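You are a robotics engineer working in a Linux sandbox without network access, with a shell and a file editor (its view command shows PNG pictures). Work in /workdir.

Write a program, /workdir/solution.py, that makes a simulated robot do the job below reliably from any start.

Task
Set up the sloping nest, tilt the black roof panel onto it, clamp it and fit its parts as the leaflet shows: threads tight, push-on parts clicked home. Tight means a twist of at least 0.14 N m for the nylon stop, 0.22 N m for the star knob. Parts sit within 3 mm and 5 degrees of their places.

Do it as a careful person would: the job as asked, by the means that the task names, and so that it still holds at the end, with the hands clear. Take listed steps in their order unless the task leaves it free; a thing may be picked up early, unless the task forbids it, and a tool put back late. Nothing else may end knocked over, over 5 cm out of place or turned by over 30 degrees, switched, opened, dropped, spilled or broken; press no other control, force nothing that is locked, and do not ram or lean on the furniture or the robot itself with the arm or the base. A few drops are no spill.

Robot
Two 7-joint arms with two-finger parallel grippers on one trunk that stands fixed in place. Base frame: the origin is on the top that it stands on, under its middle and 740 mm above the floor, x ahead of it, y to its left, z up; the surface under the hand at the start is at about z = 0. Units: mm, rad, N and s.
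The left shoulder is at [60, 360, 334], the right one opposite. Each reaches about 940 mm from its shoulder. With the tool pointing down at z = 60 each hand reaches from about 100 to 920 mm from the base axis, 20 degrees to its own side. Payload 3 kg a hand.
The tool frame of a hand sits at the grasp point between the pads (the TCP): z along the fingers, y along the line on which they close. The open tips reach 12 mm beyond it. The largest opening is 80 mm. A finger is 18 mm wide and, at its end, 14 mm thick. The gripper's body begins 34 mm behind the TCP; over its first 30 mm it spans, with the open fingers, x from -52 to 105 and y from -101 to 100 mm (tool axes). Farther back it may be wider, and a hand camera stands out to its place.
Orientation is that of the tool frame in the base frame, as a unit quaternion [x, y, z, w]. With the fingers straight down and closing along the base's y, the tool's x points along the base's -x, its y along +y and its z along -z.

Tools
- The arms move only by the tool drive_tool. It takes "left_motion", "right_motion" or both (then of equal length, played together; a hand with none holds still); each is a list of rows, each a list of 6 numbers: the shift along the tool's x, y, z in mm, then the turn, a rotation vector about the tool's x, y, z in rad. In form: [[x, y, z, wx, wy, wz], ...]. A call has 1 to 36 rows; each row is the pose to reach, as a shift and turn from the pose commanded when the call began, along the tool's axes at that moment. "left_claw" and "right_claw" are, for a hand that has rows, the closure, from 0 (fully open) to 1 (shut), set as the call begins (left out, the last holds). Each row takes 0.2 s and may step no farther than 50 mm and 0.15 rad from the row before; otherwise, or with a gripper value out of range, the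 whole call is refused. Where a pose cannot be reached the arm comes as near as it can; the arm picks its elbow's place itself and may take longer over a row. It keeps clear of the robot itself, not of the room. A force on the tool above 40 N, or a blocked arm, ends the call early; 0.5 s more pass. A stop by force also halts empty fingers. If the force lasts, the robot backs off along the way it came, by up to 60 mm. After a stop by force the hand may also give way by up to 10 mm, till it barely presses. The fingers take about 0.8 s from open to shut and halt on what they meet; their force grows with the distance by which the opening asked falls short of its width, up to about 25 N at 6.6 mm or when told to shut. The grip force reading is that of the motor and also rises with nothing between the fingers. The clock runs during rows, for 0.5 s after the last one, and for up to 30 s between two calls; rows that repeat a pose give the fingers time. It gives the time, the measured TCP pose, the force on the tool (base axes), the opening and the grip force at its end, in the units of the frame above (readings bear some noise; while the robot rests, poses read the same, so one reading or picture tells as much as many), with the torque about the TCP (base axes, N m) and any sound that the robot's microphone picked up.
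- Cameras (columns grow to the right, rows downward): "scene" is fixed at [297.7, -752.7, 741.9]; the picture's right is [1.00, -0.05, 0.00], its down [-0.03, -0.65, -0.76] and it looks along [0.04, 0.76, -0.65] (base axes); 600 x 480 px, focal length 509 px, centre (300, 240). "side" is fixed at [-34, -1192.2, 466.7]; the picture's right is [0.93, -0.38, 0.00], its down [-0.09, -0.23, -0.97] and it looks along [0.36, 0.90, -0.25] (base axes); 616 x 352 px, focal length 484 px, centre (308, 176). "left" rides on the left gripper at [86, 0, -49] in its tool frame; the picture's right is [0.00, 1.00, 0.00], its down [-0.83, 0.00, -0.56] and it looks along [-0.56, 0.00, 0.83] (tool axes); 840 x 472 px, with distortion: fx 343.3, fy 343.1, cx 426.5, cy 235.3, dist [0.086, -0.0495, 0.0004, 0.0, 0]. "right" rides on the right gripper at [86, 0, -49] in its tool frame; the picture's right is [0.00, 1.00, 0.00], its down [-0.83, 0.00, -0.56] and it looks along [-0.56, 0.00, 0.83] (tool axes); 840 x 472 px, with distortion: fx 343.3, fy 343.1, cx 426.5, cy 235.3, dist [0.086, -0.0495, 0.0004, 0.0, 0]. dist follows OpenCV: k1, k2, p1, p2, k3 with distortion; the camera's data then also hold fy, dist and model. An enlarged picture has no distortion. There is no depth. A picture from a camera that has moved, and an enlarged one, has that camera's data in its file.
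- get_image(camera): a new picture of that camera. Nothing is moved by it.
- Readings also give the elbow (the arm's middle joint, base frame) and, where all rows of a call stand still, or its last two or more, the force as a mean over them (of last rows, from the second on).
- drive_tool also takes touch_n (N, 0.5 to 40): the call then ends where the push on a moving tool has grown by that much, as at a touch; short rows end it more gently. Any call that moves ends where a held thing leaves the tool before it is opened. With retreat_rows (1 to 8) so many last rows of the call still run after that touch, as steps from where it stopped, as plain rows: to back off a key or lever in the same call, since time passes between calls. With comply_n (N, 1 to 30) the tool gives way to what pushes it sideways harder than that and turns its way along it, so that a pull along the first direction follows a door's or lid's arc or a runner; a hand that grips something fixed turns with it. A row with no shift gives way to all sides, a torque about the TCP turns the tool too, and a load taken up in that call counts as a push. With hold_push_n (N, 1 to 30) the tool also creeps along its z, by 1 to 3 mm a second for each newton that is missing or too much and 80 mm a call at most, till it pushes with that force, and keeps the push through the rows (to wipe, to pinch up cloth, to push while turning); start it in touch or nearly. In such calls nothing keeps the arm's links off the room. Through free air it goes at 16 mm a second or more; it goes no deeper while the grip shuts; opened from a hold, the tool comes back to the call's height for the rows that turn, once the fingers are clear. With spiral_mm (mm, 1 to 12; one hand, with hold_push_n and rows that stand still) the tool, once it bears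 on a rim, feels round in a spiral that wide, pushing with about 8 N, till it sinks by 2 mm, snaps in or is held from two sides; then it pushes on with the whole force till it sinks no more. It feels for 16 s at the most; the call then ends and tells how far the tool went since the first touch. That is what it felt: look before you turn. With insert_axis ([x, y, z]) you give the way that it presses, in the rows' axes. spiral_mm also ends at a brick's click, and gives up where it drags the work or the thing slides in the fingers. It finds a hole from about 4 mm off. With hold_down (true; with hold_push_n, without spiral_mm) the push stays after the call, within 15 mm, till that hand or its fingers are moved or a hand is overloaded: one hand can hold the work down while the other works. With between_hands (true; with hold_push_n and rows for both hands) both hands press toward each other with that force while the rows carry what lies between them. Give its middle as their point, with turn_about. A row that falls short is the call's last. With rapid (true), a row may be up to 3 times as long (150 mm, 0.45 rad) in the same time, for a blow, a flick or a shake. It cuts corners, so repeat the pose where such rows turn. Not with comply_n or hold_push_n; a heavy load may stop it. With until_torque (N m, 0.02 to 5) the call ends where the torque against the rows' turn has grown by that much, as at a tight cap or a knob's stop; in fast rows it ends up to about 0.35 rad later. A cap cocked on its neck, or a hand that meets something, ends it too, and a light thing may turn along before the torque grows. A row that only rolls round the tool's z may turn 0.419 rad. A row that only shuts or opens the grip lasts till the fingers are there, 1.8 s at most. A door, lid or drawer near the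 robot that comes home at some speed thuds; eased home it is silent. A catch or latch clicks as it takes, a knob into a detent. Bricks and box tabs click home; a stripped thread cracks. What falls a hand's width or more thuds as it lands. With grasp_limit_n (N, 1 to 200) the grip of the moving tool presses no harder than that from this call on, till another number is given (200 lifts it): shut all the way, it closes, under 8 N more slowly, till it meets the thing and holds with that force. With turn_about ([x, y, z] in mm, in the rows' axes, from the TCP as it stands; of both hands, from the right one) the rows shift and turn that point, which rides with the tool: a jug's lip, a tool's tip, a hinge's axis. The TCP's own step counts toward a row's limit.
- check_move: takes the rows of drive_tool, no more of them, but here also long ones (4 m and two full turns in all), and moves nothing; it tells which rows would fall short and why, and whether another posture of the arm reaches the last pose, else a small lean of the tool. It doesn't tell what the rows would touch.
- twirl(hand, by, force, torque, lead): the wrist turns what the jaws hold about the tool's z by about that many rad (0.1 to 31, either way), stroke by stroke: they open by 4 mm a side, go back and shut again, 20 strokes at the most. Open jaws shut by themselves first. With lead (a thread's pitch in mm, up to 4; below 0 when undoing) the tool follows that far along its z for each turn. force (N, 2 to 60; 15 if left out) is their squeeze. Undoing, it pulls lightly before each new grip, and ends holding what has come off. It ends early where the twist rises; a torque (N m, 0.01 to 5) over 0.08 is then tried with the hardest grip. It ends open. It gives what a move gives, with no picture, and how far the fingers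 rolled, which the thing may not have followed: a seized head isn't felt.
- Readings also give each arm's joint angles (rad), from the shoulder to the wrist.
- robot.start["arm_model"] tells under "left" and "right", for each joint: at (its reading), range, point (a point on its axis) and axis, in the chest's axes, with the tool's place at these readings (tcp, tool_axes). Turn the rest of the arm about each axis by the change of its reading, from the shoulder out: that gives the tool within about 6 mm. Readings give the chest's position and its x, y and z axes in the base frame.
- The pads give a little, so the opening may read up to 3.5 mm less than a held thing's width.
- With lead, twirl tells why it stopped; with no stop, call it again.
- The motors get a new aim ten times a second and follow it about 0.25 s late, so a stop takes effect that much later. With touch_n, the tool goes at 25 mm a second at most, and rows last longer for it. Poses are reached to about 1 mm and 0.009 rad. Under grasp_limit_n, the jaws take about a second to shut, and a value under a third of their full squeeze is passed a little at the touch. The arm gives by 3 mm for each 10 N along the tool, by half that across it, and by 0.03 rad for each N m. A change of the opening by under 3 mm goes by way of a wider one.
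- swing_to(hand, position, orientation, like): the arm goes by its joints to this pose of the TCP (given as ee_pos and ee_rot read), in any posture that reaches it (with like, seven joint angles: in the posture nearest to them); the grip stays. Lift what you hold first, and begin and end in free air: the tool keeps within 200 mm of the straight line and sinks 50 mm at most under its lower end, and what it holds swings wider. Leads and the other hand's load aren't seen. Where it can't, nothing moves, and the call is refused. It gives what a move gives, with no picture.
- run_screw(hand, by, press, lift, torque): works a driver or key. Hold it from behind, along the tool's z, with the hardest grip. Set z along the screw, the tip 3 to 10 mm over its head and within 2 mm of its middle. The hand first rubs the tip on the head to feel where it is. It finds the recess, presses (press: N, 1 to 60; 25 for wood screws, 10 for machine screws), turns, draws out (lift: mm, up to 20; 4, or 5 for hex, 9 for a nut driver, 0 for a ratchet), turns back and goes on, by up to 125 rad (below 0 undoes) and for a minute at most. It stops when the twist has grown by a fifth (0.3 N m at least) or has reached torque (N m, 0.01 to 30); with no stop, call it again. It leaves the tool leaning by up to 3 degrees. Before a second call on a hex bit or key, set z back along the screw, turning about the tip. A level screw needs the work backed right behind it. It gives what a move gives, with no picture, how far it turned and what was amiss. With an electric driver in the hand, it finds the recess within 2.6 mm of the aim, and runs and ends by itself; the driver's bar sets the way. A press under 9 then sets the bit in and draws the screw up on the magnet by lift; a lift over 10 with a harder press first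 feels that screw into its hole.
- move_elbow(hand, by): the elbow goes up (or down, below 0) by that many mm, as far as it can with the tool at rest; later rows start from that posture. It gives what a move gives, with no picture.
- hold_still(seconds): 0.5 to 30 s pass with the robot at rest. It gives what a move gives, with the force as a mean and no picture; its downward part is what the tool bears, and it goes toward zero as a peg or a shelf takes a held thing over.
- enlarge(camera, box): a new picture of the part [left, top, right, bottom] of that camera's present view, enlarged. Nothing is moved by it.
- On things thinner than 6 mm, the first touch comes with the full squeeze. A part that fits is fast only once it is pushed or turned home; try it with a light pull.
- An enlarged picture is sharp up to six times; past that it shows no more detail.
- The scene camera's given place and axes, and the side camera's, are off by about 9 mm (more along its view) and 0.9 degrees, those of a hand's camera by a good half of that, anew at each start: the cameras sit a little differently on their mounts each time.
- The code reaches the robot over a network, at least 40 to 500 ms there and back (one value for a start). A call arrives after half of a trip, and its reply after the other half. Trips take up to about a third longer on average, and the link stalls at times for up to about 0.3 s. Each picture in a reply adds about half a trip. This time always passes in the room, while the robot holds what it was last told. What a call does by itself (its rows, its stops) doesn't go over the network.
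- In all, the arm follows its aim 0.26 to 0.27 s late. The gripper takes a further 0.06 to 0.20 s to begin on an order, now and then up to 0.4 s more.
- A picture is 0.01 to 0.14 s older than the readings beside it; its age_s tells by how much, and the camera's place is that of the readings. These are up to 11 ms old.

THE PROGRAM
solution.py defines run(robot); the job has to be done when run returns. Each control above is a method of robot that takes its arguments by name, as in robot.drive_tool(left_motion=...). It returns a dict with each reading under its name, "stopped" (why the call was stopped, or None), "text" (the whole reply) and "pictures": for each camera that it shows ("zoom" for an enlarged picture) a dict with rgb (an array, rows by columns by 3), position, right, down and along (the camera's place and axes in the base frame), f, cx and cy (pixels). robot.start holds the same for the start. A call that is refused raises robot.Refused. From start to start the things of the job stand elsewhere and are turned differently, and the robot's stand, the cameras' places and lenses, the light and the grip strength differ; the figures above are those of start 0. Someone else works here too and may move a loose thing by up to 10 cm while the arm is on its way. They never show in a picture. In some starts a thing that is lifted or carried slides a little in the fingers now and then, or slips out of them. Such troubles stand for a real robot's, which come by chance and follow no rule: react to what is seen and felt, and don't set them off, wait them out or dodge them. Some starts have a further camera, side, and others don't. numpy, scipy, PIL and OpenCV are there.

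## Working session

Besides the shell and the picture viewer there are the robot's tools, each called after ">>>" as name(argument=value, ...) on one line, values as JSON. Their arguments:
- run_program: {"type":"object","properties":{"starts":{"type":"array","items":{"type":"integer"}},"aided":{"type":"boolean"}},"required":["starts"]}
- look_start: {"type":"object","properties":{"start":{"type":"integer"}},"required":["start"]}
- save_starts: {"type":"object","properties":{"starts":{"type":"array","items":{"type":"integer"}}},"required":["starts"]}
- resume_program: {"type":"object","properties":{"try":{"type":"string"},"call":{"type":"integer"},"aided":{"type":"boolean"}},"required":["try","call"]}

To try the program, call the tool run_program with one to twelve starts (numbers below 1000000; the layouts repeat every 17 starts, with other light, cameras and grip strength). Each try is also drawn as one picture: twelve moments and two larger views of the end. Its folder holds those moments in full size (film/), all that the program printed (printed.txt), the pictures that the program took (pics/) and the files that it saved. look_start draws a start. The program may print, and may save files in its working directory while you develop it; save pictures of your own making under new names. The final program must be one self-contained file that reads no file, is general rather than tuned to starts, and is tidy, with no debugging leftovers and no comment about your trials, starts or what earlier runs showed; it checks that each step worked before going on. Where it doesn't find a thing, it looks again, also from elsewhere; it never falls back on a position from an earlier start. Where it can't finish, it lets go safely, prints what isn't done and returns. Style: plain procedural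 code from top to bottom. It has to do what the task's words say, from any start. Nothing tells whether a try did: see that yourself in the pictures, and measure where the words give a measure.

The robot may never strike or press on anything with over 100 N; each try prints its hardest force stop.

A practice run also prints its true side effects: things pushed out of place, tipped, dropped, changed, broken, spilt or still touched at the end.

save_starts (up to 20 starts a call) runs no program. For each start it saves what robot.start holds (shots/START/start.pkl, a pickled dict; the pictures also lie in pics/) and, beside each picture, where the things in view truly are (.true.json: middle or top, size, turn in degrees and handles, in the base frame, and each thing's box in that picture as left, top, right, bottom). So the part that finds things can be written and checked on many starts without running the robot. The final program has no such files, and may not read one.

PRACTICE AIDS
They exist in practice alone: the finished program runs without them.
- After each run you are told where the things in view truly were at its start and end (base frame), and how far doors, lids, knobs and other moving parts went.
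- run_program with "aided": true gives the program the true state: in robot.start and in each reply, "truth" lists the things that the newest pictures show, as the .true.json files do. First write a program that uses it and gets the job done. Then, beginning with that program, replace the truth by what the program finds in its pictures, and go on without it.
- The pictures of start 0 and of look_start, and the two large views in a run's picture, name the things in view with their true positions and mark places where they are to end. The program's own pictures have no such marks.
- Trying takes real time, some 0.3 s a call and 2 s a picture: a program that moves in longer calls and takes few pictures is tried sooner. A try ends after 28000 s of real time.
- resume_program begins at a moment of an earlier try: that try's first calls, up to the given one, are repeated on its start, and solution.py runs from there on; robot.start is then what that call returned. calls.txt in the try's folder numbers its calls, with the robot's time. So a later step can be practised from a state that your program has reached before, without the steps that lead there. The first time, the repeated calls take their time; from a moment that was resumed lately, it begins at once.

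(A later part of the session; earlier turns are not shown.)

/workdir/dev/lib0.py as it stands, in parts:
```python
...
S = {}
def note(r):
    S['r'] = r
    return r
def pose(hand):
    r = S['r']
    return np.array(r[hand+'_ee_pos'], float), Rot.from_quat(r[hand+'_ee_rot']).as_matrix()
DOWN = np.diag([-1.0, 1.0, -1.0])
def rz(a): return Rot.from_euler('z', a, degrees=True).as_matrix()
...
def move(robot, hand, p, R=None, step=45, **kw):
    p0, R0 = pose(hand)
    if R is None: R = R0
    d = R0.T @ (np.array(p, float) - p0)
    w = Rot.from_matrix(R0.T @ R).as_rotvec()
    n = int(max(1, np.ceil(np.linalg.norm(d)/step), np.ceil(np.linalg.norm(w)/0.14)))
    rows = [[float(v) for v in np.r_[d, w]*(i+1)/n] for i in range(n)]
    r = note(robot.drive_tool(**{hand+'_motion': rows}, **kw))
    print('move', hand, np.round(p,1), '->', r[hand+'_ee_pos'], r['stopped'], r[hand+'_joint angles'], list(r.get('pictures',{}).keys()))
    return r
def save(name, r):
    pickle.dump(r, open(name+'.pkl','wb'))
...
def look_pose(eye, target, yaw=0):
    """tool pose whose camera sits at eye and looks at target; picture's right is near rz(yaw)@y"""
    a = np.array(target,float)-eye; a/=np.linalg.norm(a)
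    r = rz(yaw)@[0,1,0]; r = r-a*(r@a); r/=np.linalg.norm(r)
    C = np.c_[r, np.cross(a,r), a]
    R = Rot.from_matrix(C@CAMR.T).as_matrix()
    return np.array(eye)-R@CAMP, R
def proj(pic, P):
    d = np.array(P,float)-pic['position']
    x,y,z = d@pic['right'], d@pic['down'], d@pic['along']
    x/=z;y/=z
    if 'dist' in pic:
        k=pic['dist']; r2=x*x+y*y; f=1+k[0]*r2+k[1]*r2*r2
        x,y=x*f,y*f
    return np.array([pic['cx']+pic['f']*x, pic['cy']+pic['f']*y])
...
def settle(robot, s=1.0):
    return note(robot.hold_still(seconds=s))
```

>>> run_program(starts=[0], aided=true)

```text
start 0: the program ran to its end; ended at 65 s after 75 calls; force stops 0; side effects: none; picture: runs/003_start0/film.png
truly, at the start (base frame, mm): black roof panel middle [395.0, 405.0, 46.0], turned 0.0 degrees; clamp bar middle [194.0, -102.0, 7.0], turned -106.0 degrees; rail slider middle [413.0, -352.0, 18.0], turned -126.0 degrees; clamp bar middle [252.0, -316.0, 7.0], turned -80.0 degrees; rail slider middle [306.0, -306.0, 18.0], turned -101.0 degrees; rest pad middle [161.0, 163.0, 11.0], turned -95.0 degrees; rest pad middle [295.0, 133.0, 11.0], turned -78.0 degrees; rest pad middle [216.0, 150.0, 11.0], turned -64.0 degrees; rest pad middle [211.0, 50.0, 11.0], turned -63.0 degrees; nylon stop middle [205.0, -38.0, 26.0], turned -115.0 degrees; nylon stop middle [272.0, -118.0, 26.0], turned -94.0 degrees; star knob middle [319.0, -200.0, 15.0], turned -109.0 degrees; rail buffer middle [508.0, -207.0, 17.0], turned -67.0 degrees; drain spout middle [444.0, -216.0, 17.0], turned -80.0 degrees; star knob middle [206.0, -175.0, 15.0], turned -117.0 degrees; rail buffer middle [312.0, -256.0, 17.0], turned -61.0 degrees
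truly, at the end (base frame, mm): black roof panel middle [395.0, 405.0, 46.0], turned 0.0 degrees; clamp bar middle [194.0, -102.0, 7.0], turned -106.0 degrees; rail slider middle [413.0, -352.0, 18.0], turned -126.0 degrees; clamp bar middle [252.0, -316.0, 7.0], turned -80.0 degrees; rail slider middle [306.0, -306.0, 18.0], turned -101.0 degrees; rest pad middle [161.0, 163.0, 11.0], turned -95.0 degrees; rest pad middle [295.0, 133.0, 11.0], turned -78.0 degrees; rest pad middle [216.0, 150.0, 11.0], turned -64.0 degrees; rest pad middle [211.0, 50.0, 11.0], turned -63.0 degrees; nylon stop middle [205.0, -38.0, 26.0], turned -115.0 degrees; nylon stop middle [272.0, -118.0, 26.0], turned -94.0 degrees; star knob middle [319.0, -200.0, 15.0], turned -109.0 degrees; rail buffer middle [508.0, -207.0, 17.0], turned -67.0 degrees; drain spout middle [444.0, -216.0, 17.0], turned -80.0 degrees; star knob middle [206.0, -175.0, 15.0], turned -117.0 degrees; rail buffer middle [312.0, -256.0, 17.0], turned -61.0 degrees
move right [ 450 -330  380] -> [451.1, -329.6, 380.4] None [0.061, -0.515, 0.014, 2.457, 0.009, 1.199, 0.072] []
[451.5, -329.2, 380.3]
[451.5, -329.2, 380.3]
[451.5, -329.2, 380.3]
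move left [560  80 430] -> [561.3, 80.2, 429.9] None [0.318, -0.133, 0.225, 2.058, -0.185, 0.923, 0.635] []
[561.5, 81.0, 430.0]
[561.5, 81.0, 429.9]
[561.5, 81.0, 429.9]
move left [402.2  80.  312.3] -> [400.4, 79.1, 312.3] None [0.4, -0.195, 0.23, 2.307, 0.182, 1.218, 0.543] []
[400.7, 79.0, 312.3]
move left [490.7  80.  309.8] -> [491.2, 79.1, 308.7] None [0.325, 0.278, 0.155, 1.747, 0.243, 1.688, 0.445] []
[490.9, 79.6, 309.1]
move left [298.7  80.  252.8] -> [299.4, 82.1, 251.6] None [0.443, -0.646, 0.599, 2.941, -0.04, 0.496, 1.019] []
[299.1, 81.3, 251.6]
move left [410.2 351.7 254.4] -> [409.8, 353.2, 256.7] None [-1.101, -0.798, 0.883, 2.754, 1.086, 1.344, -2.395] []
[409.7, 352.9, 256.8]
move left [395.  361.5 211.1] -> [394.1, 360.8, 211.9] None [-0.916, -1.042, 1.365, 2.815, 0.546, 0.906, -1.782] []
[394.1, 360.1, 211.9]
move left [395.  475.5 190.5] -> [394.7, 477.7, 190.4] None [-1.194, -0.41, 0.836, 2.754, 0.665, 0.88, -2.475] []
[394.9, 477.2, 190.6]
move left [379.7 419.2 162.3] -> [380.6, 418.2, 162.2] None [-1.319, -0.668, 1.236, 2.793, 0.88, 0.995, -0.915] []
[380.6, 418.0, 162.0]
move left [400 350 350] -> [402.0, 350.2, 350.8] None [-1.04, -1.073, 0.841, 2.587, 0.719, 1.471, -0.628] []
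move right [ 430.  -231.   200.9] -> [427.9, -233.5, 199.9] None [0.836, -0.319, -0.663, 2.786, 0.6, 0.595, -1.883] []
[428.0, -233.5, 200.3]
move right [ 533.  -287.5  147.6] -> [534.0, -285.9, 147.8] None [0.681, 0.154, -0.536, 2.435, 0.346, 0.634, -0.209] []
[533.9, -285.7, 148.1]
move right [ 603.5 -290.   151.1] -> [603.4, -290.4, 151.6] None [0.546, 0.658, -0.531, 1.663, 0.319, 1.529, -0.103] []
[603.4, -290.4, 151.6]
move right [ 314.4 -280.   112.1] -> [335.6, -281.8, 113.8] None [2.429, 0.857, -1.663, 3.033, 1.618, 0.789, -0.799] []
[335.7, -281.0, 113.9]
move right [ 353.5 -300.   131.1] -> [353.6, -300.0, 130.8] None [1.747, 0.754, -1.515, 2.578, 0.747, 1.389, -0.478] []
[353.7, -300.0, 130.8]
```

```bash
cd /workdir; cat > dev/mont.py <<'EOF'
import sys,pickle,cv2,numpy as np,glob,os
def load(f):
    if f.endswith('.pkl'):
        r=pickle.load(open(f,'rb')); p=list(r['pictures'].values())[0]
        return p['rgb'][:,:,::-1].copy()
    return cv2.imread(f)
if __name__=='__main__':
    out,cols,scale,flip=sys.argv[1],int(sys.argv[2]),float(sys.argv[3]),int(sys.argv[4])
    ims=[]
    for f in sys.argv[5:]:
        im=load(f)
        if flip: im=im[::-1,::-1].copy()
        im=cv2.resize(im,None,fx=scale,fy=scale,interpolation=cv2.INTER_AREA if scale<1 else cv2.INTER_CUBIC)
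        cv2.putText(im,os.path.basename(f)[:-4],(5,15),0,0.5,(0,255,255),1)
        ims.append(im)
    h=max(i.shape[0] for i in ims); w=max(i.shape[1] for i in ims)
    ims=[np.pad(i,((0,h-i.shape[0]),(0,w-i.shape[1]),(0,0))) for i in ims]
    while len(ims)%cols: ims.append(ims[0]*0)
    cv2.imwrite(out,np.vstack([np.hstack(ims[i:i+cols]) for i in range(0,len(ims),cols)]))
EOF
R=runs/003_start0; python3 dev/mont.py v/a.png 2 1 1 $R/leaf[0-5].pkl;  python3 dev/mont.py v/b.png 2 1 1 $R/nest?_z?.pkl;  python3 dev/mont.py v/c.png 2 1 1 $R/pan?_z?.pkl $R/pan2.pkl; python3 dev/mont.py v/d.png 3 0.7 1 $R/mot?_z?.pkl $R/p?_z?.pkl
```

```text
(no output)
```

View /workdir/v/a.png

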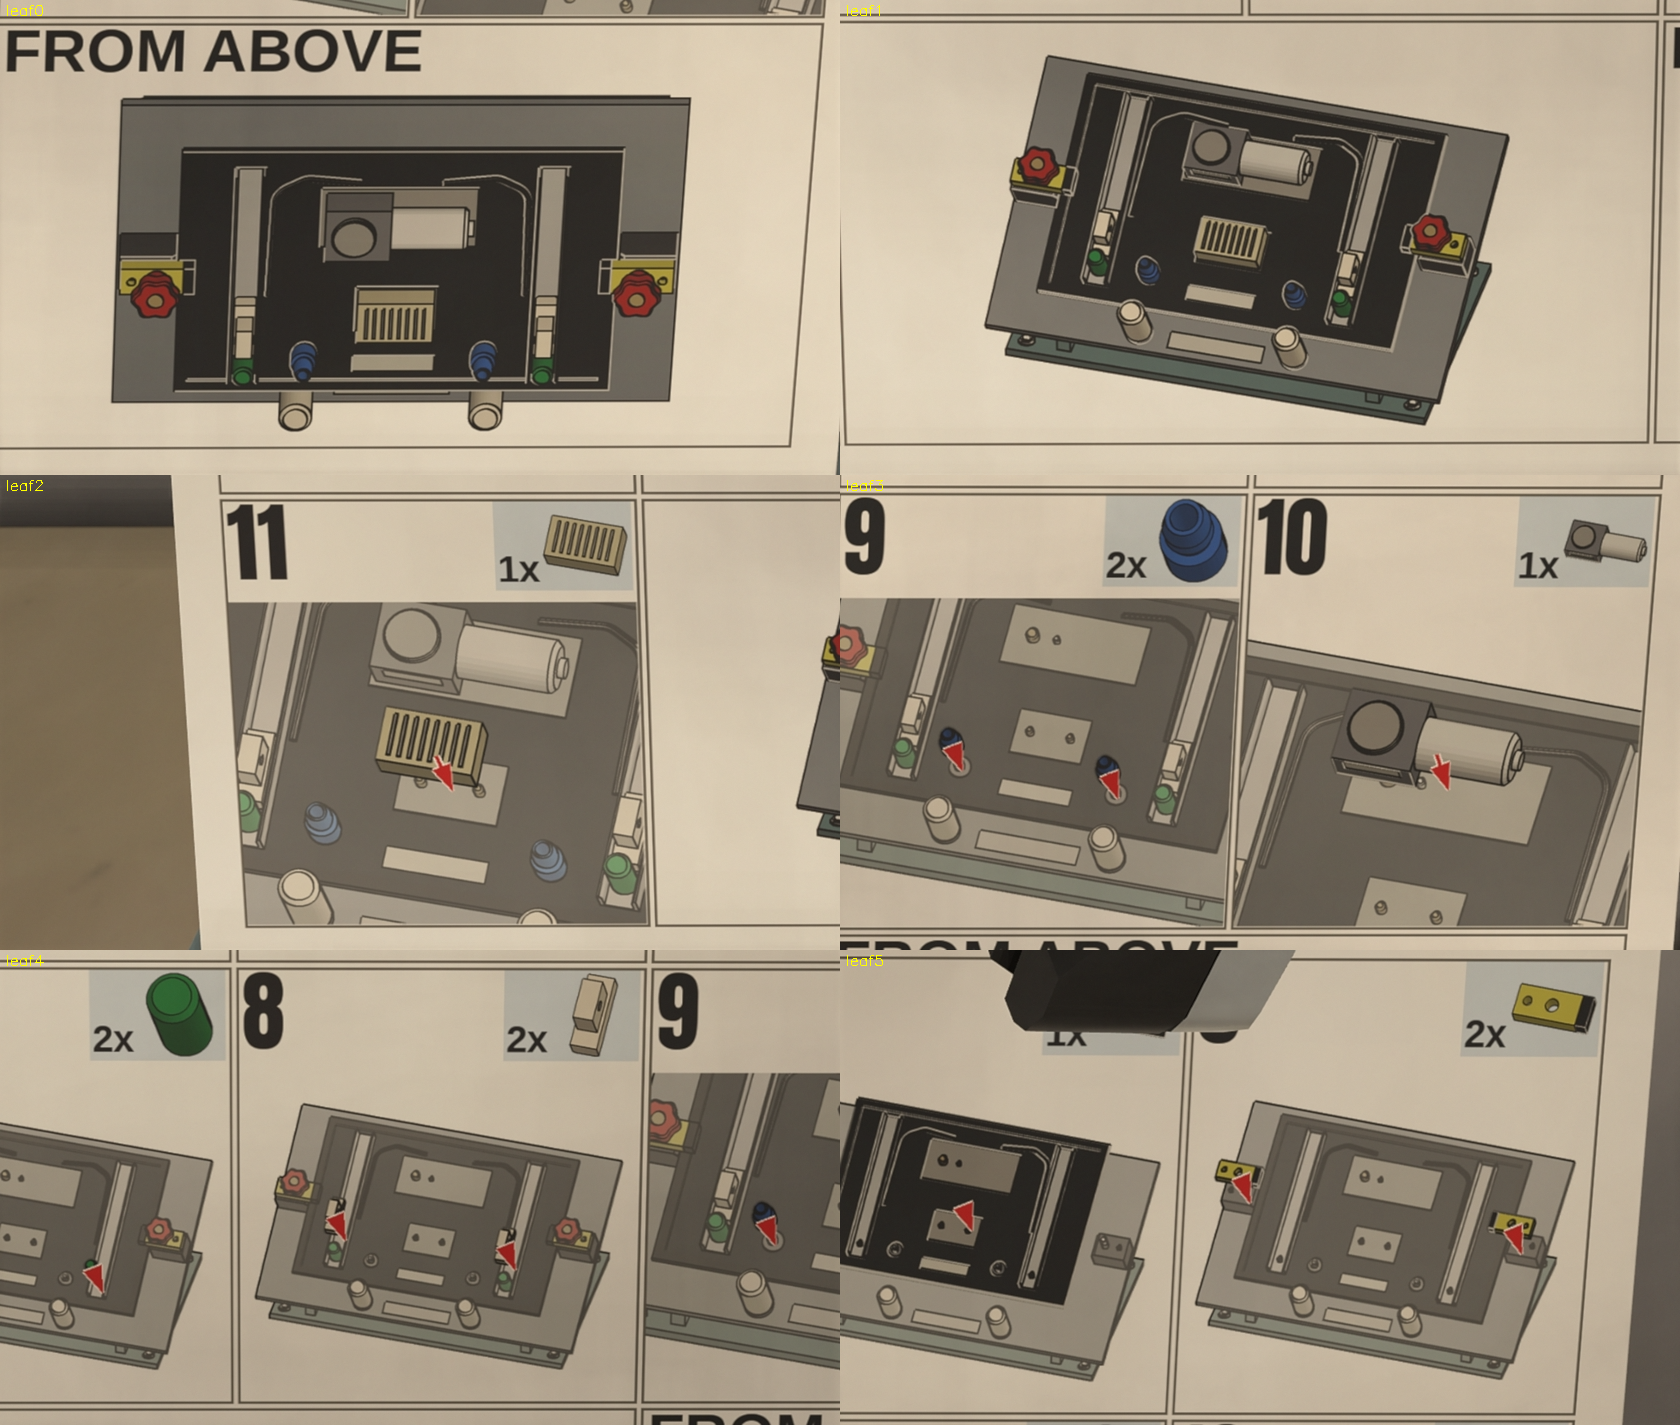

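View /workdir/v/b.png

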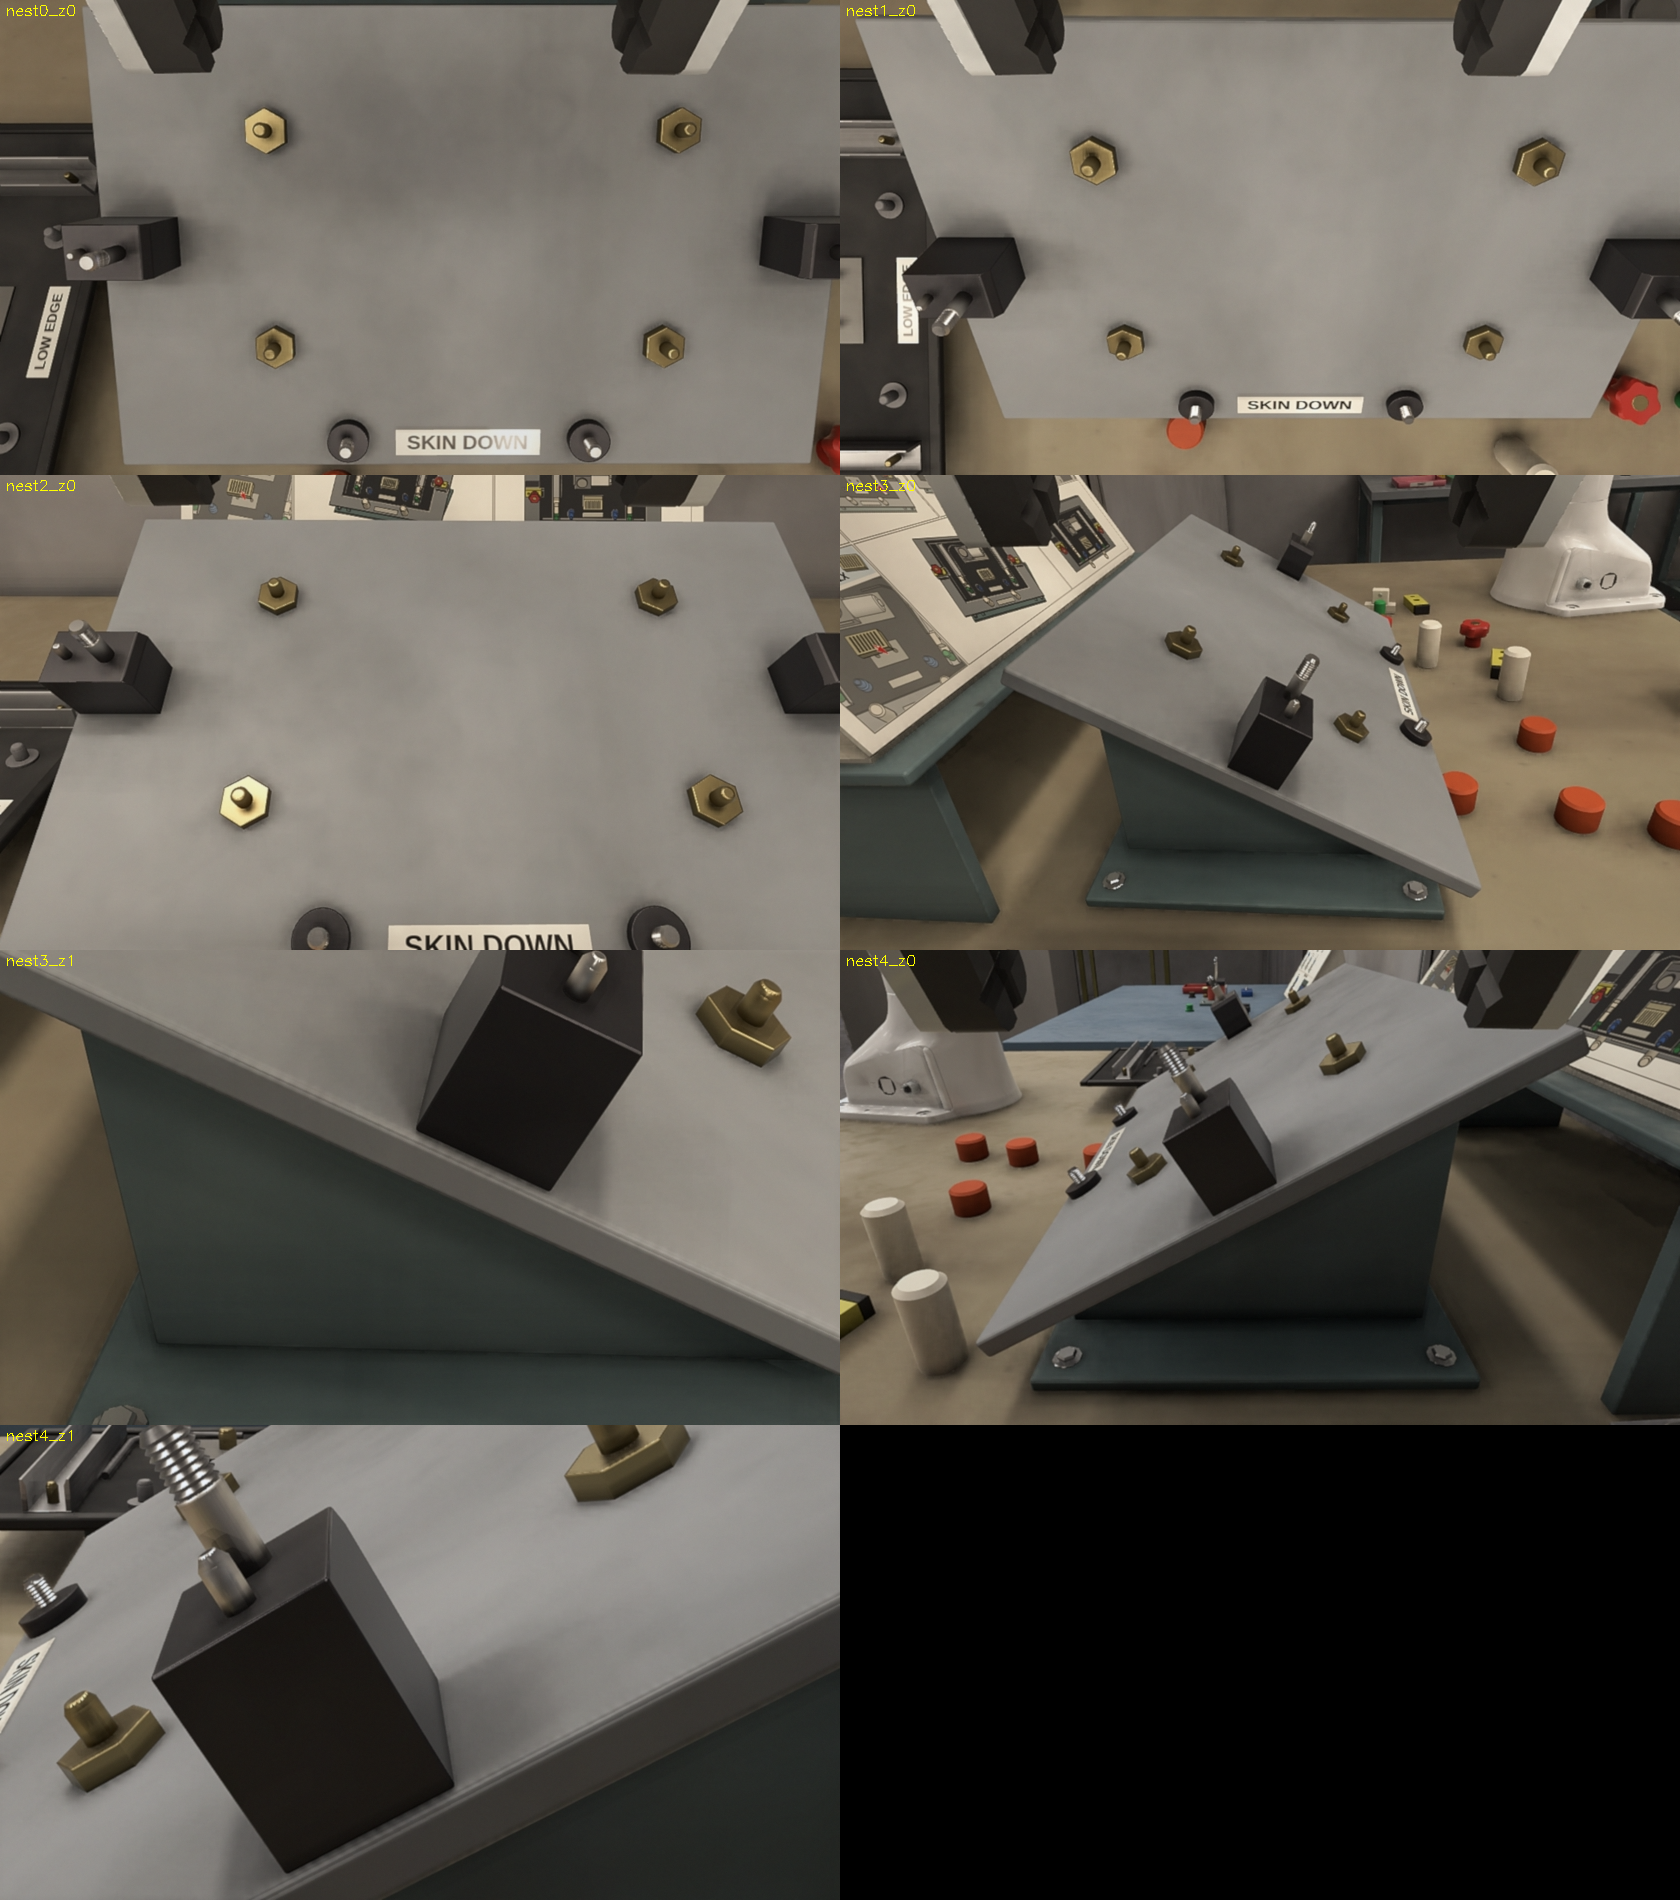

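View /workdir/v/c.png

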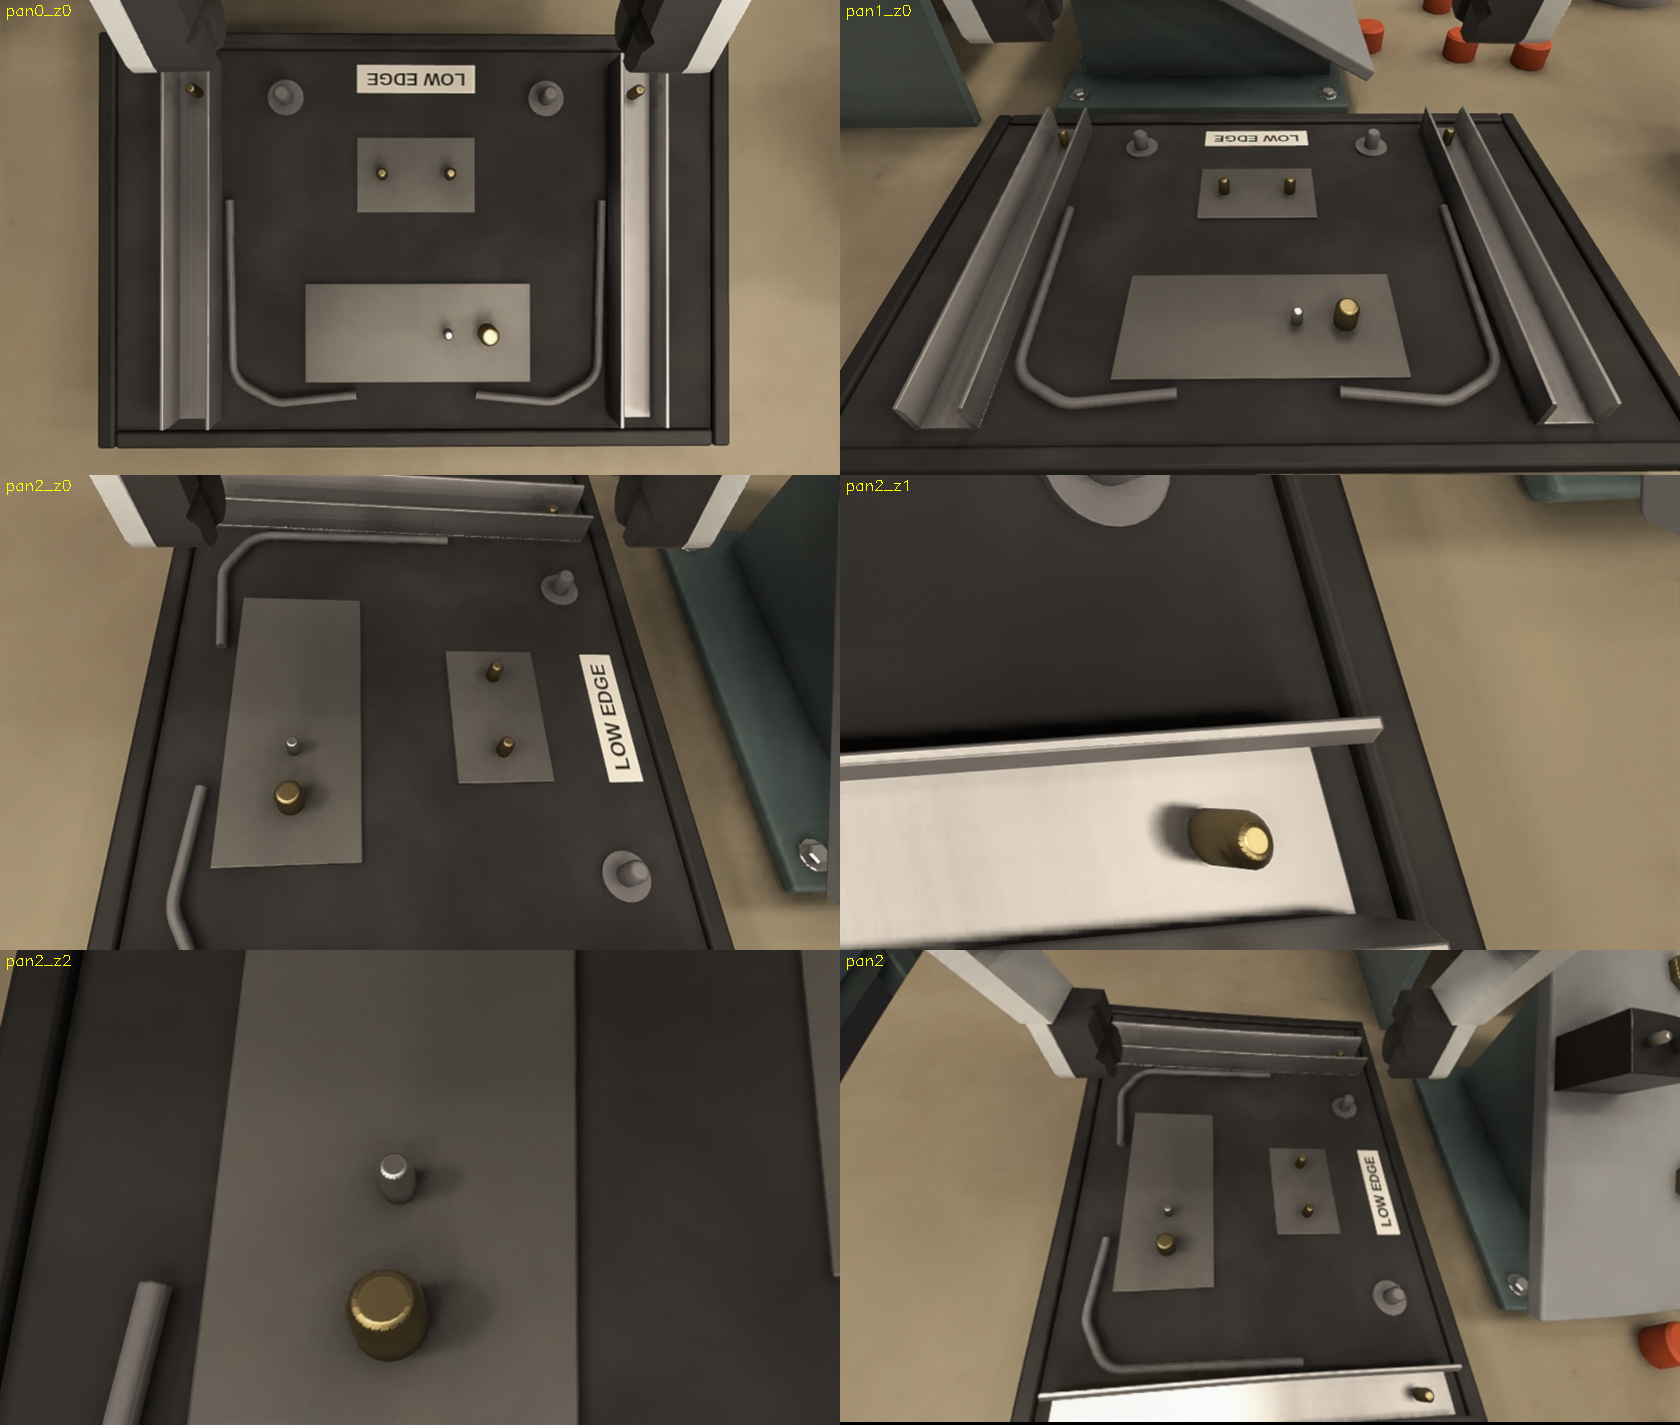

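View /workdir/v/d.png

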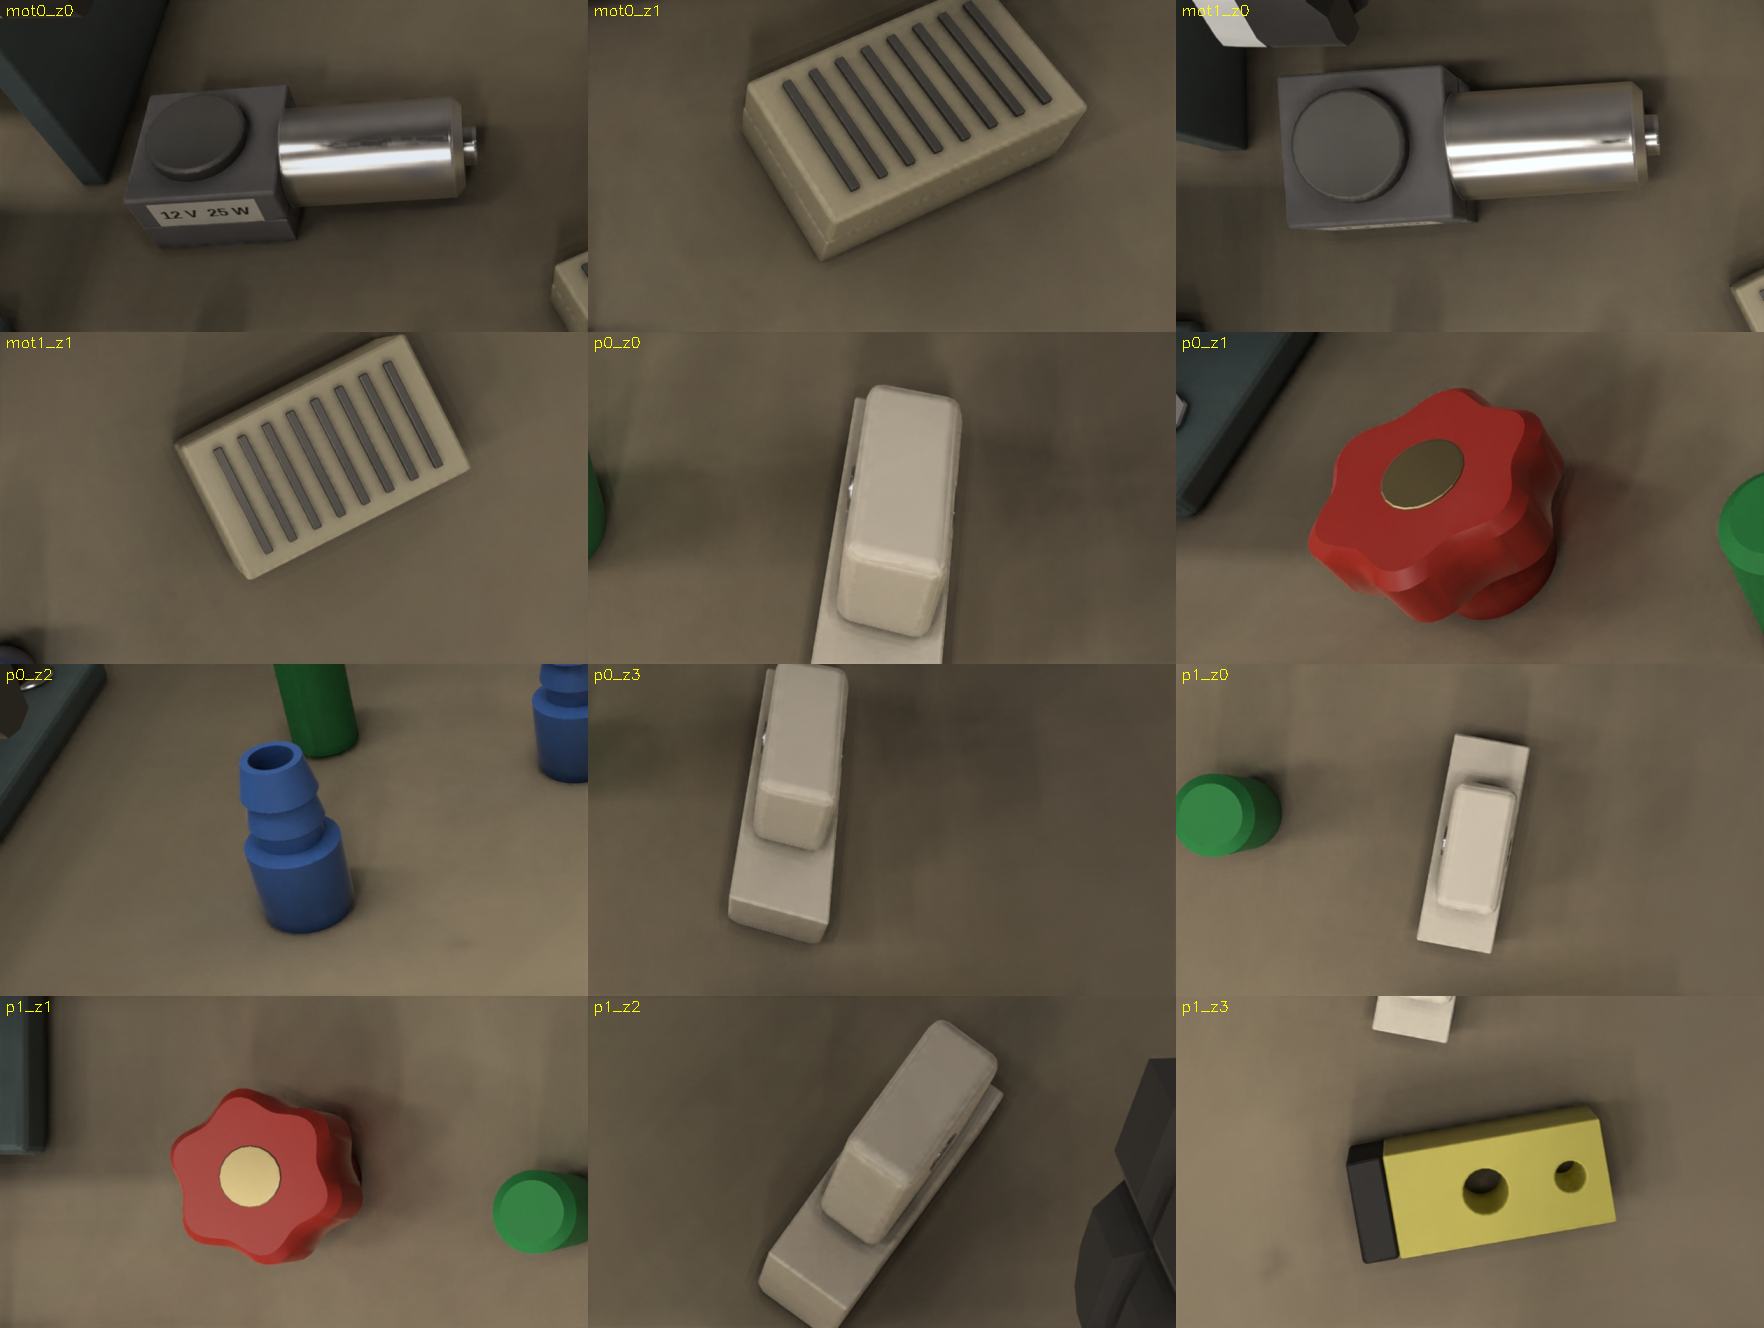

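```bash
cd /workdir; cat > dev/tri.py <<'EOF'
import pickle,numpy as np
from scipy.optimize import least_squares
from scipy.spatial.transform import Rotation as Rot
np.set_printoptions(precision=1,suppress=True,linewidth=150)
R='runs/003_start0/'
def pic(n): return list(pickle.load(open(R+n+'.pkl','rb'))['pictures'].values())[0]
obs={
'nest0_z0':dict(pUL=(261,130),pUR=(688,129),pLL=(270,353),pLR=(673,353),sL=(346,452),sR=(594,452),kL=(86,262),dL=(69,256),cLL=(123,463),cLR=(811,463),cUL=(83,5),l1=(396,430),l2=(540,430),l3=(396,455),l4=(540,455),bL1=(62,225),bL2=(139,225),bL3=(141,280),bL4=(65,280),bL5=(179,217),bL6=(181,265)),
'nest1_z0':dict(pUL=(248,171),pUR=(709,172),pLL=(284,354),pLR=(651,355),sL=(355,418),sR=(569,418),kL=(101,327),cLL=(164,418),cLR=(751,418),cUL=(15,19),l1=(398,397),l2=(523,397),l3=(398,413),l4=(521,413),bL5=(174,238),bL6=(185,277),bL2=(133,277),bL3=(148,317),bL1=(62,276)),
'nest2_z0':dict(pUL=(275,107),pUR=(665,109),pLL=(239,319),pLR=(728,318),sL=(318,462),sR=(662,462),kL=(77,151),dL=(58,172),cUL=(146,44),cUR=(774,47),l1=(389,451),l2=(589,449),bL1=(55,157),bL2=(137,157),bL3=(126,206),bL4=(39,205),bL5=(172,193),bL6=(163,238)),
'nest3_z0':dict(pUL=(352,153),pUR=(397,72),pLL=(518,238),pLR=(504,129),kL=(473,183),cUL=(162,197),cLL=(640,411),cUR=(351,40),dL=(456,226)),
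'pan0_z0':dict(a1=(191,88),a2=(640,89),b1=(281,92),b2=(550,92),c1=(381,173),c2=(451,173),m1=(448,335),m2=(490,337),L1=(357,65),L2=(475,65),L3=(357,93),L4=(475,93),e1=(358,138),e2=(474,138),e3=(358,212),e4=(474,212),f1=(306,284),f2=(529,284),f3=(306,381),f4=(530,381),o1=(100,33),o3=(99,447),o4=(729,445),r1=(161,429),r2=(208,429),r3=(623,428),r4=(668,428),r7=(621,53)),
'pan1_z0':dict(a1=(222,131),a2=(610,129),b1=(300,132),b2=(533,131),c1=(383,179),c2=(450,179),m1=(457,311),m2=(508,305),L1=(367,131),L2=(465,131),L3=(365,146),L4=(468,146),e1=(362,169),e2=(471,169),e3=(358,218),e4=(477,217),f1=(292,275),f2=(547,274),f3=(271,379),f4=(570,377),o1=(160,114),o2=(675,113),r1=(54,408),r2=(118,408),r3=(715,404),r4=(779,404),r5=(208,107),r6=(247,107),r7=(585,107),r8=(623,106)),
'pan2_z0':dict(b1=(567,101),b2=(637,398),c1=(497,190),c2=(508,267),m1=(291,267),m2=(288,315),L1=(609,180),L2=(643,306),L3=(580,180),L4=(611,307),e1=(531,178),e2=(554,306),e3=(446,177),e4=(459,308),f1=(360,126),f2=(362,387),f3=(244,123),f4=(211,392)),
}
P={n:pic(n) for n in obs}
names=sorted({k for o in obs.values() for k in o if sum(k in q for q in obs.values())>1})
def res(x):
    out=[x[:3]/5*.5,x[3:6]/0.009*.5]
    for n,o in obs.items():
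        p=P[n]; C=np.c_[p['right'],p['down'],p['along']]
        pos=p['position']+C@x[:3]; C=C@Rot.from_rotvec(x[3:6]).as_matrix()
        for k,uv in o.items():
            if k in names:
                i=names.index(k); d=C.T@(x[6+3*i:9+3*i]-pos)
                out.append(np.array([p['cx']+p['f']*d[0]/d[2]-(839.5-uv[0]),p['cy']+p['f']*d[1]/d[2]-(474.5-uv[1])]))
    return np.concatenate(out)
x0=np.r_[np.zeros(6),np.concatenate([[440,80,90] if any(k in obs[n] for n in obs if n[0]=='n') else [395,405,40] for k in names])]
s=least_squares(res,x0,x_scale='jac',loss='soft_l1'); print(s.x[:3],np.degrees(s.x[3:6]),np.std(s.fun))
X={k:s.x[6+3*i:9+3*i] for i,k in enumerate(names)}
up=(X['cUL']+X['cUR']-X['cLL']-X['cLR']); print('slope',np.degrees(np.arctan2(up[2],up[0])))
a=np.radians(30); N=np.array([[np.cos(a),0,np.sin(a)],[0,1,0],[-np.sin(a),0,np.cos(a)]]).T
c=(X['cUL']+X['cUR']+X['cLL']+X['cLR'])/4; print(c)
for k in names:
    if any(k in obs[n] for n in obs if n[0]=='n'): print(k,X[k],N.T@(X[k]-c))
for k in names:
    if not any(k in obs[n] for n in obs if n[0]=='n'): print(k,X[k]-[395,405,35])
for n in ['nest0','nest0_z0','nest3_z1','p0_z2','mot0_z0']:
    p=pic(n); print(n,p['f'],p['cx'],p['cy'],p['rgb'].shape,p['position'],p['along'].round(4).tolist(),p.keys())
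EOF
python3 dev/tri.py
```

```text
[ 0.3  1.1 -4.6] [-0.1 -0.3  0.1] 0.8811794871338163
slope 29.482846466234328
[426.8  50.8 110.1]
bL1 [424.4 252.1 149.9] [ 17.9 201.3  35.7]
bL2 [424.3 214.7 150.3] [ 18.  163.9  36.1]
bL3 [401.7 215.7 136.5] [ -8.5 164.9  35.4]
bL4 [401.3 252.1 137.3] [ -8.5 201.3  36.3]
bL5 [441.8 211.4 119.8] [ 17.9 160.6   0.9]
bL6 [419.  211.4 106.5] [ -8.5 160.6   0.8]
cLL [315.6 254.1  47. ] [-127.8  203.3    0.9]
cLR [ 314.5 -152.1   46.9] [-128.8 -202.9    1.4]
cUL [539.  254.2 173.1] [128.8 203.4  -1.5]
cUR [ 537.9 -152.9  173.3] [ 127.9 -203.7   -0.8]
dL [408.7 243.3 150.7] [  4.7 192.5  44.2]
kL [401.3 225.9 164.3] [  5.  175.1  59.7]
l1 [333.2  92.7  57.4] [-107.4   41.9    1.2]
l2 [333.1   8.5  57.9] [-107.2  -42.3    1.7]
l3 [319.6  92.8  50.3] [-122.7   42.     1.9]
l4 [319.4   8.3  50. ] [-123.1  -42.5    1.7]
pLL [372.1 160.   95.6] [-54.6 109.2  14.9]
pLR [371.4 -59.4  95.5] [ -55.2 -110.2   15. ]
pUL [474.4 159.3 156. ] [ 64.3 108.5  16. ]
pUR [474.7 -58.7 155.3] [  64.1 -109.5   15.2]
sL [322.2 120.1  67.1] [-112.1   69.3   15.1]
sR [321.9 -18.4  66.2] [-112.8  -69.3   14.4]
L1 [ 29.9 -88.    5.4]
L2 [-29.3 -88.3   4.9]
L3 [ 30.1 -74.4   4.8]
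L4 [-29.6 -74.5   4.8]
a1 [109.  -73.1  16.7]
a2 [-108.8  -73.2   16.6]
b1 [ 65.3 -71.3  16.7]
b2 [-65.6 -71.7  14.5]
c1 [ 17.3 -32.4  15.7]
c2 [-16.7 -32.3  15.5]
e1 [ 29.6 -51.2   6.6]
e2 [-29.2 -51.    6.4]
e3 [ 29.4 -13.8   6.5]
e4 [-29.2 -13.9   6.5]
f1 [55.6 22.3  7. ]
f2 [-57.   22.4   6.9]
f3 [55.6 71.4  6.6]
f4 [-56.9  71.5   6.8]
m1 [-15.5  47.1  14.4]
m2 [-35.2  46.9  18.6]
o1 [ 157.2 -102.7    8.6]
r1 [120.7  89.3  21.9]
r2 [99.3 89.5 21.8]
r3 [-98.2  89.8  22. ]
r4 [-119.6   89.9   21.9]
r7 [-97.8 -89.3  20.8]
nest0 343.3 426.5 235.3 (472, 840, 3) [328.1  78.9 379.9] [0.3617, 0.0049, -0.9323] dict_keys(['position', 'right', 'down', 'along', 'f', 'cx', 'cy', 'fy', 'dist', 'model', 'age_s', 'rgb'])
nest0_z0 524.9 420.6 238.4 (475, 840, 3) [328.1  78.9 379.9] [0.3617, 0.0049, -0.9323] dict_keys(['position', 'right', 'down', 'along', 'f', 'cx', 'cy', 'age_s', 'rgb'])
nest3_z1 1383.8 346.9 446.4 (475, 840, 3) [399.1 451.3 263.1] [0.1213, -0.8627, -0.4909] dict_keys(['position', 'right', 'down', 'along', 'f', 'cx', 'cy', 'age_s', 'rgb'])
p0_z2 1740.2 73.6 -157.3 (475, 840, 3) [ 242.9 -290.8  147.9] [0.6876, 0.108, -0.7181] dict_keys(['position', 'right', 'down', 'along', 'f', 'cx', 'cy', 'age_s', 'rgb'])
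mot0_z0 1045.4 268.6 134.5 (475, 840, 3) [ 450.2 -298.2  200.1] [0.522, 0.1418, -0.841] dict_keys(['position', 'right', 'down', 'along', 'f', 'cx', 'cy', 'age_s', 'rgb'])
```

```bash
cd /workdir; cat > dev/kin.py <<'EOF'
ARM = {}
def load_arms(start):
    chest = np.array(start["chest position"], float)
    for hand, m in start["arm_model"].items():
        axis = np.array(m["axis"], float)
        axis /= np.linalg.norm(axis, axis=1)[:, None]
        tool = np.eye(4)
        tool[:3, :3] = Rot.from_matrix(np.array(m["tool_axes"], float).T).as_matrix()
        tool[:3, 3] = chest + m["tcp"]
        ARM[hand] = dict(at=np.array(m["at"], float), range=np.array(m["range"], float),
                         point=chest + np.array(m["point"], float), axis=axis, tool=tool)
def forward(hand, q):
    arm = ARM[hand]
    q = np.atleast_2d(q)
    T = np.tile(np.eye(4), (len(q), 1, 1))
    points, axes = [], []
    for j in range(7):
        points.append(T[:, :3, :3] @ arm["point"][j] + T[:, :3, 3])
        axes.append(T[:, :3, :3] @ arm["axis"][j])
        step = np.tile(np.eye(4), (len(q), 1, 1))
        step[:, :3, :3] = Rot.from_rotvec(np.outer(q[:, j] - arm["at"][j], arm["axis"][j])).as_matrix()
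        step[:, :3, 3] = arm["point"][j] - step[:, :3, :3] @ arm["point"][j]
        T = T @ step
    return T @ arm["tool"], np.stack(points, 1), np.stack(axes, 1)
def inverse(hand, goals, seeds, rounds=60, pull=0.15):
    arm = ARM[hand]
    lo, hi = arm["range"].T
    q = np.array(seeds, float)
    for i in range(rounds):
        T, P, A = forward(hand, q)
        err = np.c_[(goals[:, :3, 3] - T[:, :3, 3]) / 300,
                    Rot.from_matrix(goals[:, :3, :3] @ T[:, :3, :3].transpose(0, 2, 1)).as_rotvec()]
        J = np.concatenate([np.cross(A, T[:, None, :3, 3] - P) / 300, A], 2).transpose(0, 2, 1)
        inv = J.transpose(0, 2, 1) @ np.linalg.inv(J @ J.transpose(0, 2, 1) + 0.002 * np.eye(6))
        s = (2 * q - lo - hi) / (hi - lo)
        want = -(s ** 5) - np.array([0, 0, 1, 0, 0, 0, 0]) * s * 2
        want *= pull * (i < rounds - 12)
        dq = (inv @ (err[..., None] - J @ want[..., None]))[..., 0] + want
        dq *= np.minimum(1, 0.4 / np.maximum(np.abs(dq).max(1), 1e-9))[:, None]
        q = np.clip(q + dq, lo + 0.02, hi - 0.02)
    return q, np.linalg.norm(err, axis=1) < 0.004
def frame(R, p):
    T = np.eye(4); T[:3, :3] = R; T[:3, 3] = p
    return T
def swing(robot, hand, p, R):
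    seeds = np.tile(ARM[hand]['at'], (3, 1)); seeds[:, 6] = [-2.5, -0.8, 1]
    q, ok = inverse(hand, np.tile(frame(R, p), (3, 1, 1)), seeds)
    if not ok.any():
        print('no ik', hand, p); return None
    lo, hi = ARM[hand]['range'].T
    q = q[np.argmax(np.minimum(q - lo, hi - q).min(1) + 10 * ok)]
    t0 = S['r']['time_s']
    try:
        r = note(robot.swing_to(hand=hand, position=[float(v) for v in p], orientation=[float(v) for v in Rot.from_matrix(R).as_quat()], like=[float(v) for v in q]))
    except robot.Refused as e:
        print('refused', hand, np.round(p), q.round(2), e); return None
    p1, R1 = pose(hand)
    T = forward(hand, r[hand + '_joint angles'])[0][0]
    print('swing', hand, np.round(p), 'err', (p1 - p).round(1), np.degrees(Rot.from_matrix(R1 @ R.T).as_rotvec()).round(2), 'q', q.round(2), 'dq', np.abs(q - r[hand + '_joint angles']).max().round(3), 'fk', (T[:3, 3] - p1).round(1), r['stopped'], round(r['time_s'] - t0, 1))
    return r
EOF
cat dev/lib0.py dev/kin.py > solution.py; cat >> solution.py <<'EOF'
def run(robot):
    note(robot.start); load_arms(robot.start)
    def view(hand, eye, tgt, yaw, name, box=(60,0,780,405)):
        p,R = look_pose(eye,tgt,yaw)
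        if swing(robot,hand,p,R) is None: return
        a=pose(hand)[0]; settle(robot,0.5); print('   drift',(pose(hand)[0]-a).round(1))
        r = robot.enlarge(camera=hand, box=list(box)); r['state']=S['r']; save(name,r)
    swing(robot,'right',[350,-450,350],DOWN); print(S['r']['text'])
    for hand in ('left','right'):
        s = 1 if hand=='left' else -1
        V=[([300,50,400],0),([420,50,430],0),([230,50,330],0),([330,200,380],-30),([330,-100,380],30),([350,50,420],-90),([350,50,420],90),([400,50+s*100,400],-s*150),([330,50,330],0),([380,50+s*250,330],-s*80),([480,50+s*100,420],-s*40),([300,50,400],0)]
        for k,(eye,yaw) in enumerate(V):
            view(hand,eye,[440,50,110],yaw,f'N_{hand}_{k}', (0,0,840,472) if k==0 else (60,0,780,405))
        if hand=='left':
            for k,(eye,yaw) in enumerate([([395,405,330],-90),([395,405,350],0),([395,540,260],-90),([280,405,280],0),([395,330,300],90),([500,440,280],-140),([330,500,280],-45)]):
                view(hand,eye,[395,405,40],yaw,f'P_{hand}_{k}')
            swing(robot,'left',[350,450,350],DOWN)
    # hand shape
    swing(robot,'right',[400,-250,300],DOWN)
    view('left',[400,150,370],[400,-250,370],-90,'H0',(200,100,640,348))
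    swing(robot,'right',[400,-250,300],rz(90)@DOWN); settle(robot,0.5)
    r = robot.enlarge(camera='left', box=[200,100,640,348]); r['state']=S['r']; save('H1',r)
    swing(robot,'right',[400,-150,370],rz(90)@DOWN); settle(robot,0.5)
    r = robot.enlarge(camera='left', box=[330,180,520,290]); r['state']=S['r']; save('H2',r)
    swing(robot,'right',[400,-150,370],rz(35)@DOWN); settle(robot,0.5)
    r = robot.enlarge(camera='left', box=[360,200,500,280]); r['state']=S['r']; save('H3',r)
    swing(robot,'right',[350,-450,350],DOWN)
    view('left',[395,800,120],[395,405,40],-90,'H4',(200,100,640,348))
    view('left',[450,100,300],[0,0,150],-170,'H5')
EOF
```

```text
(no output)
```

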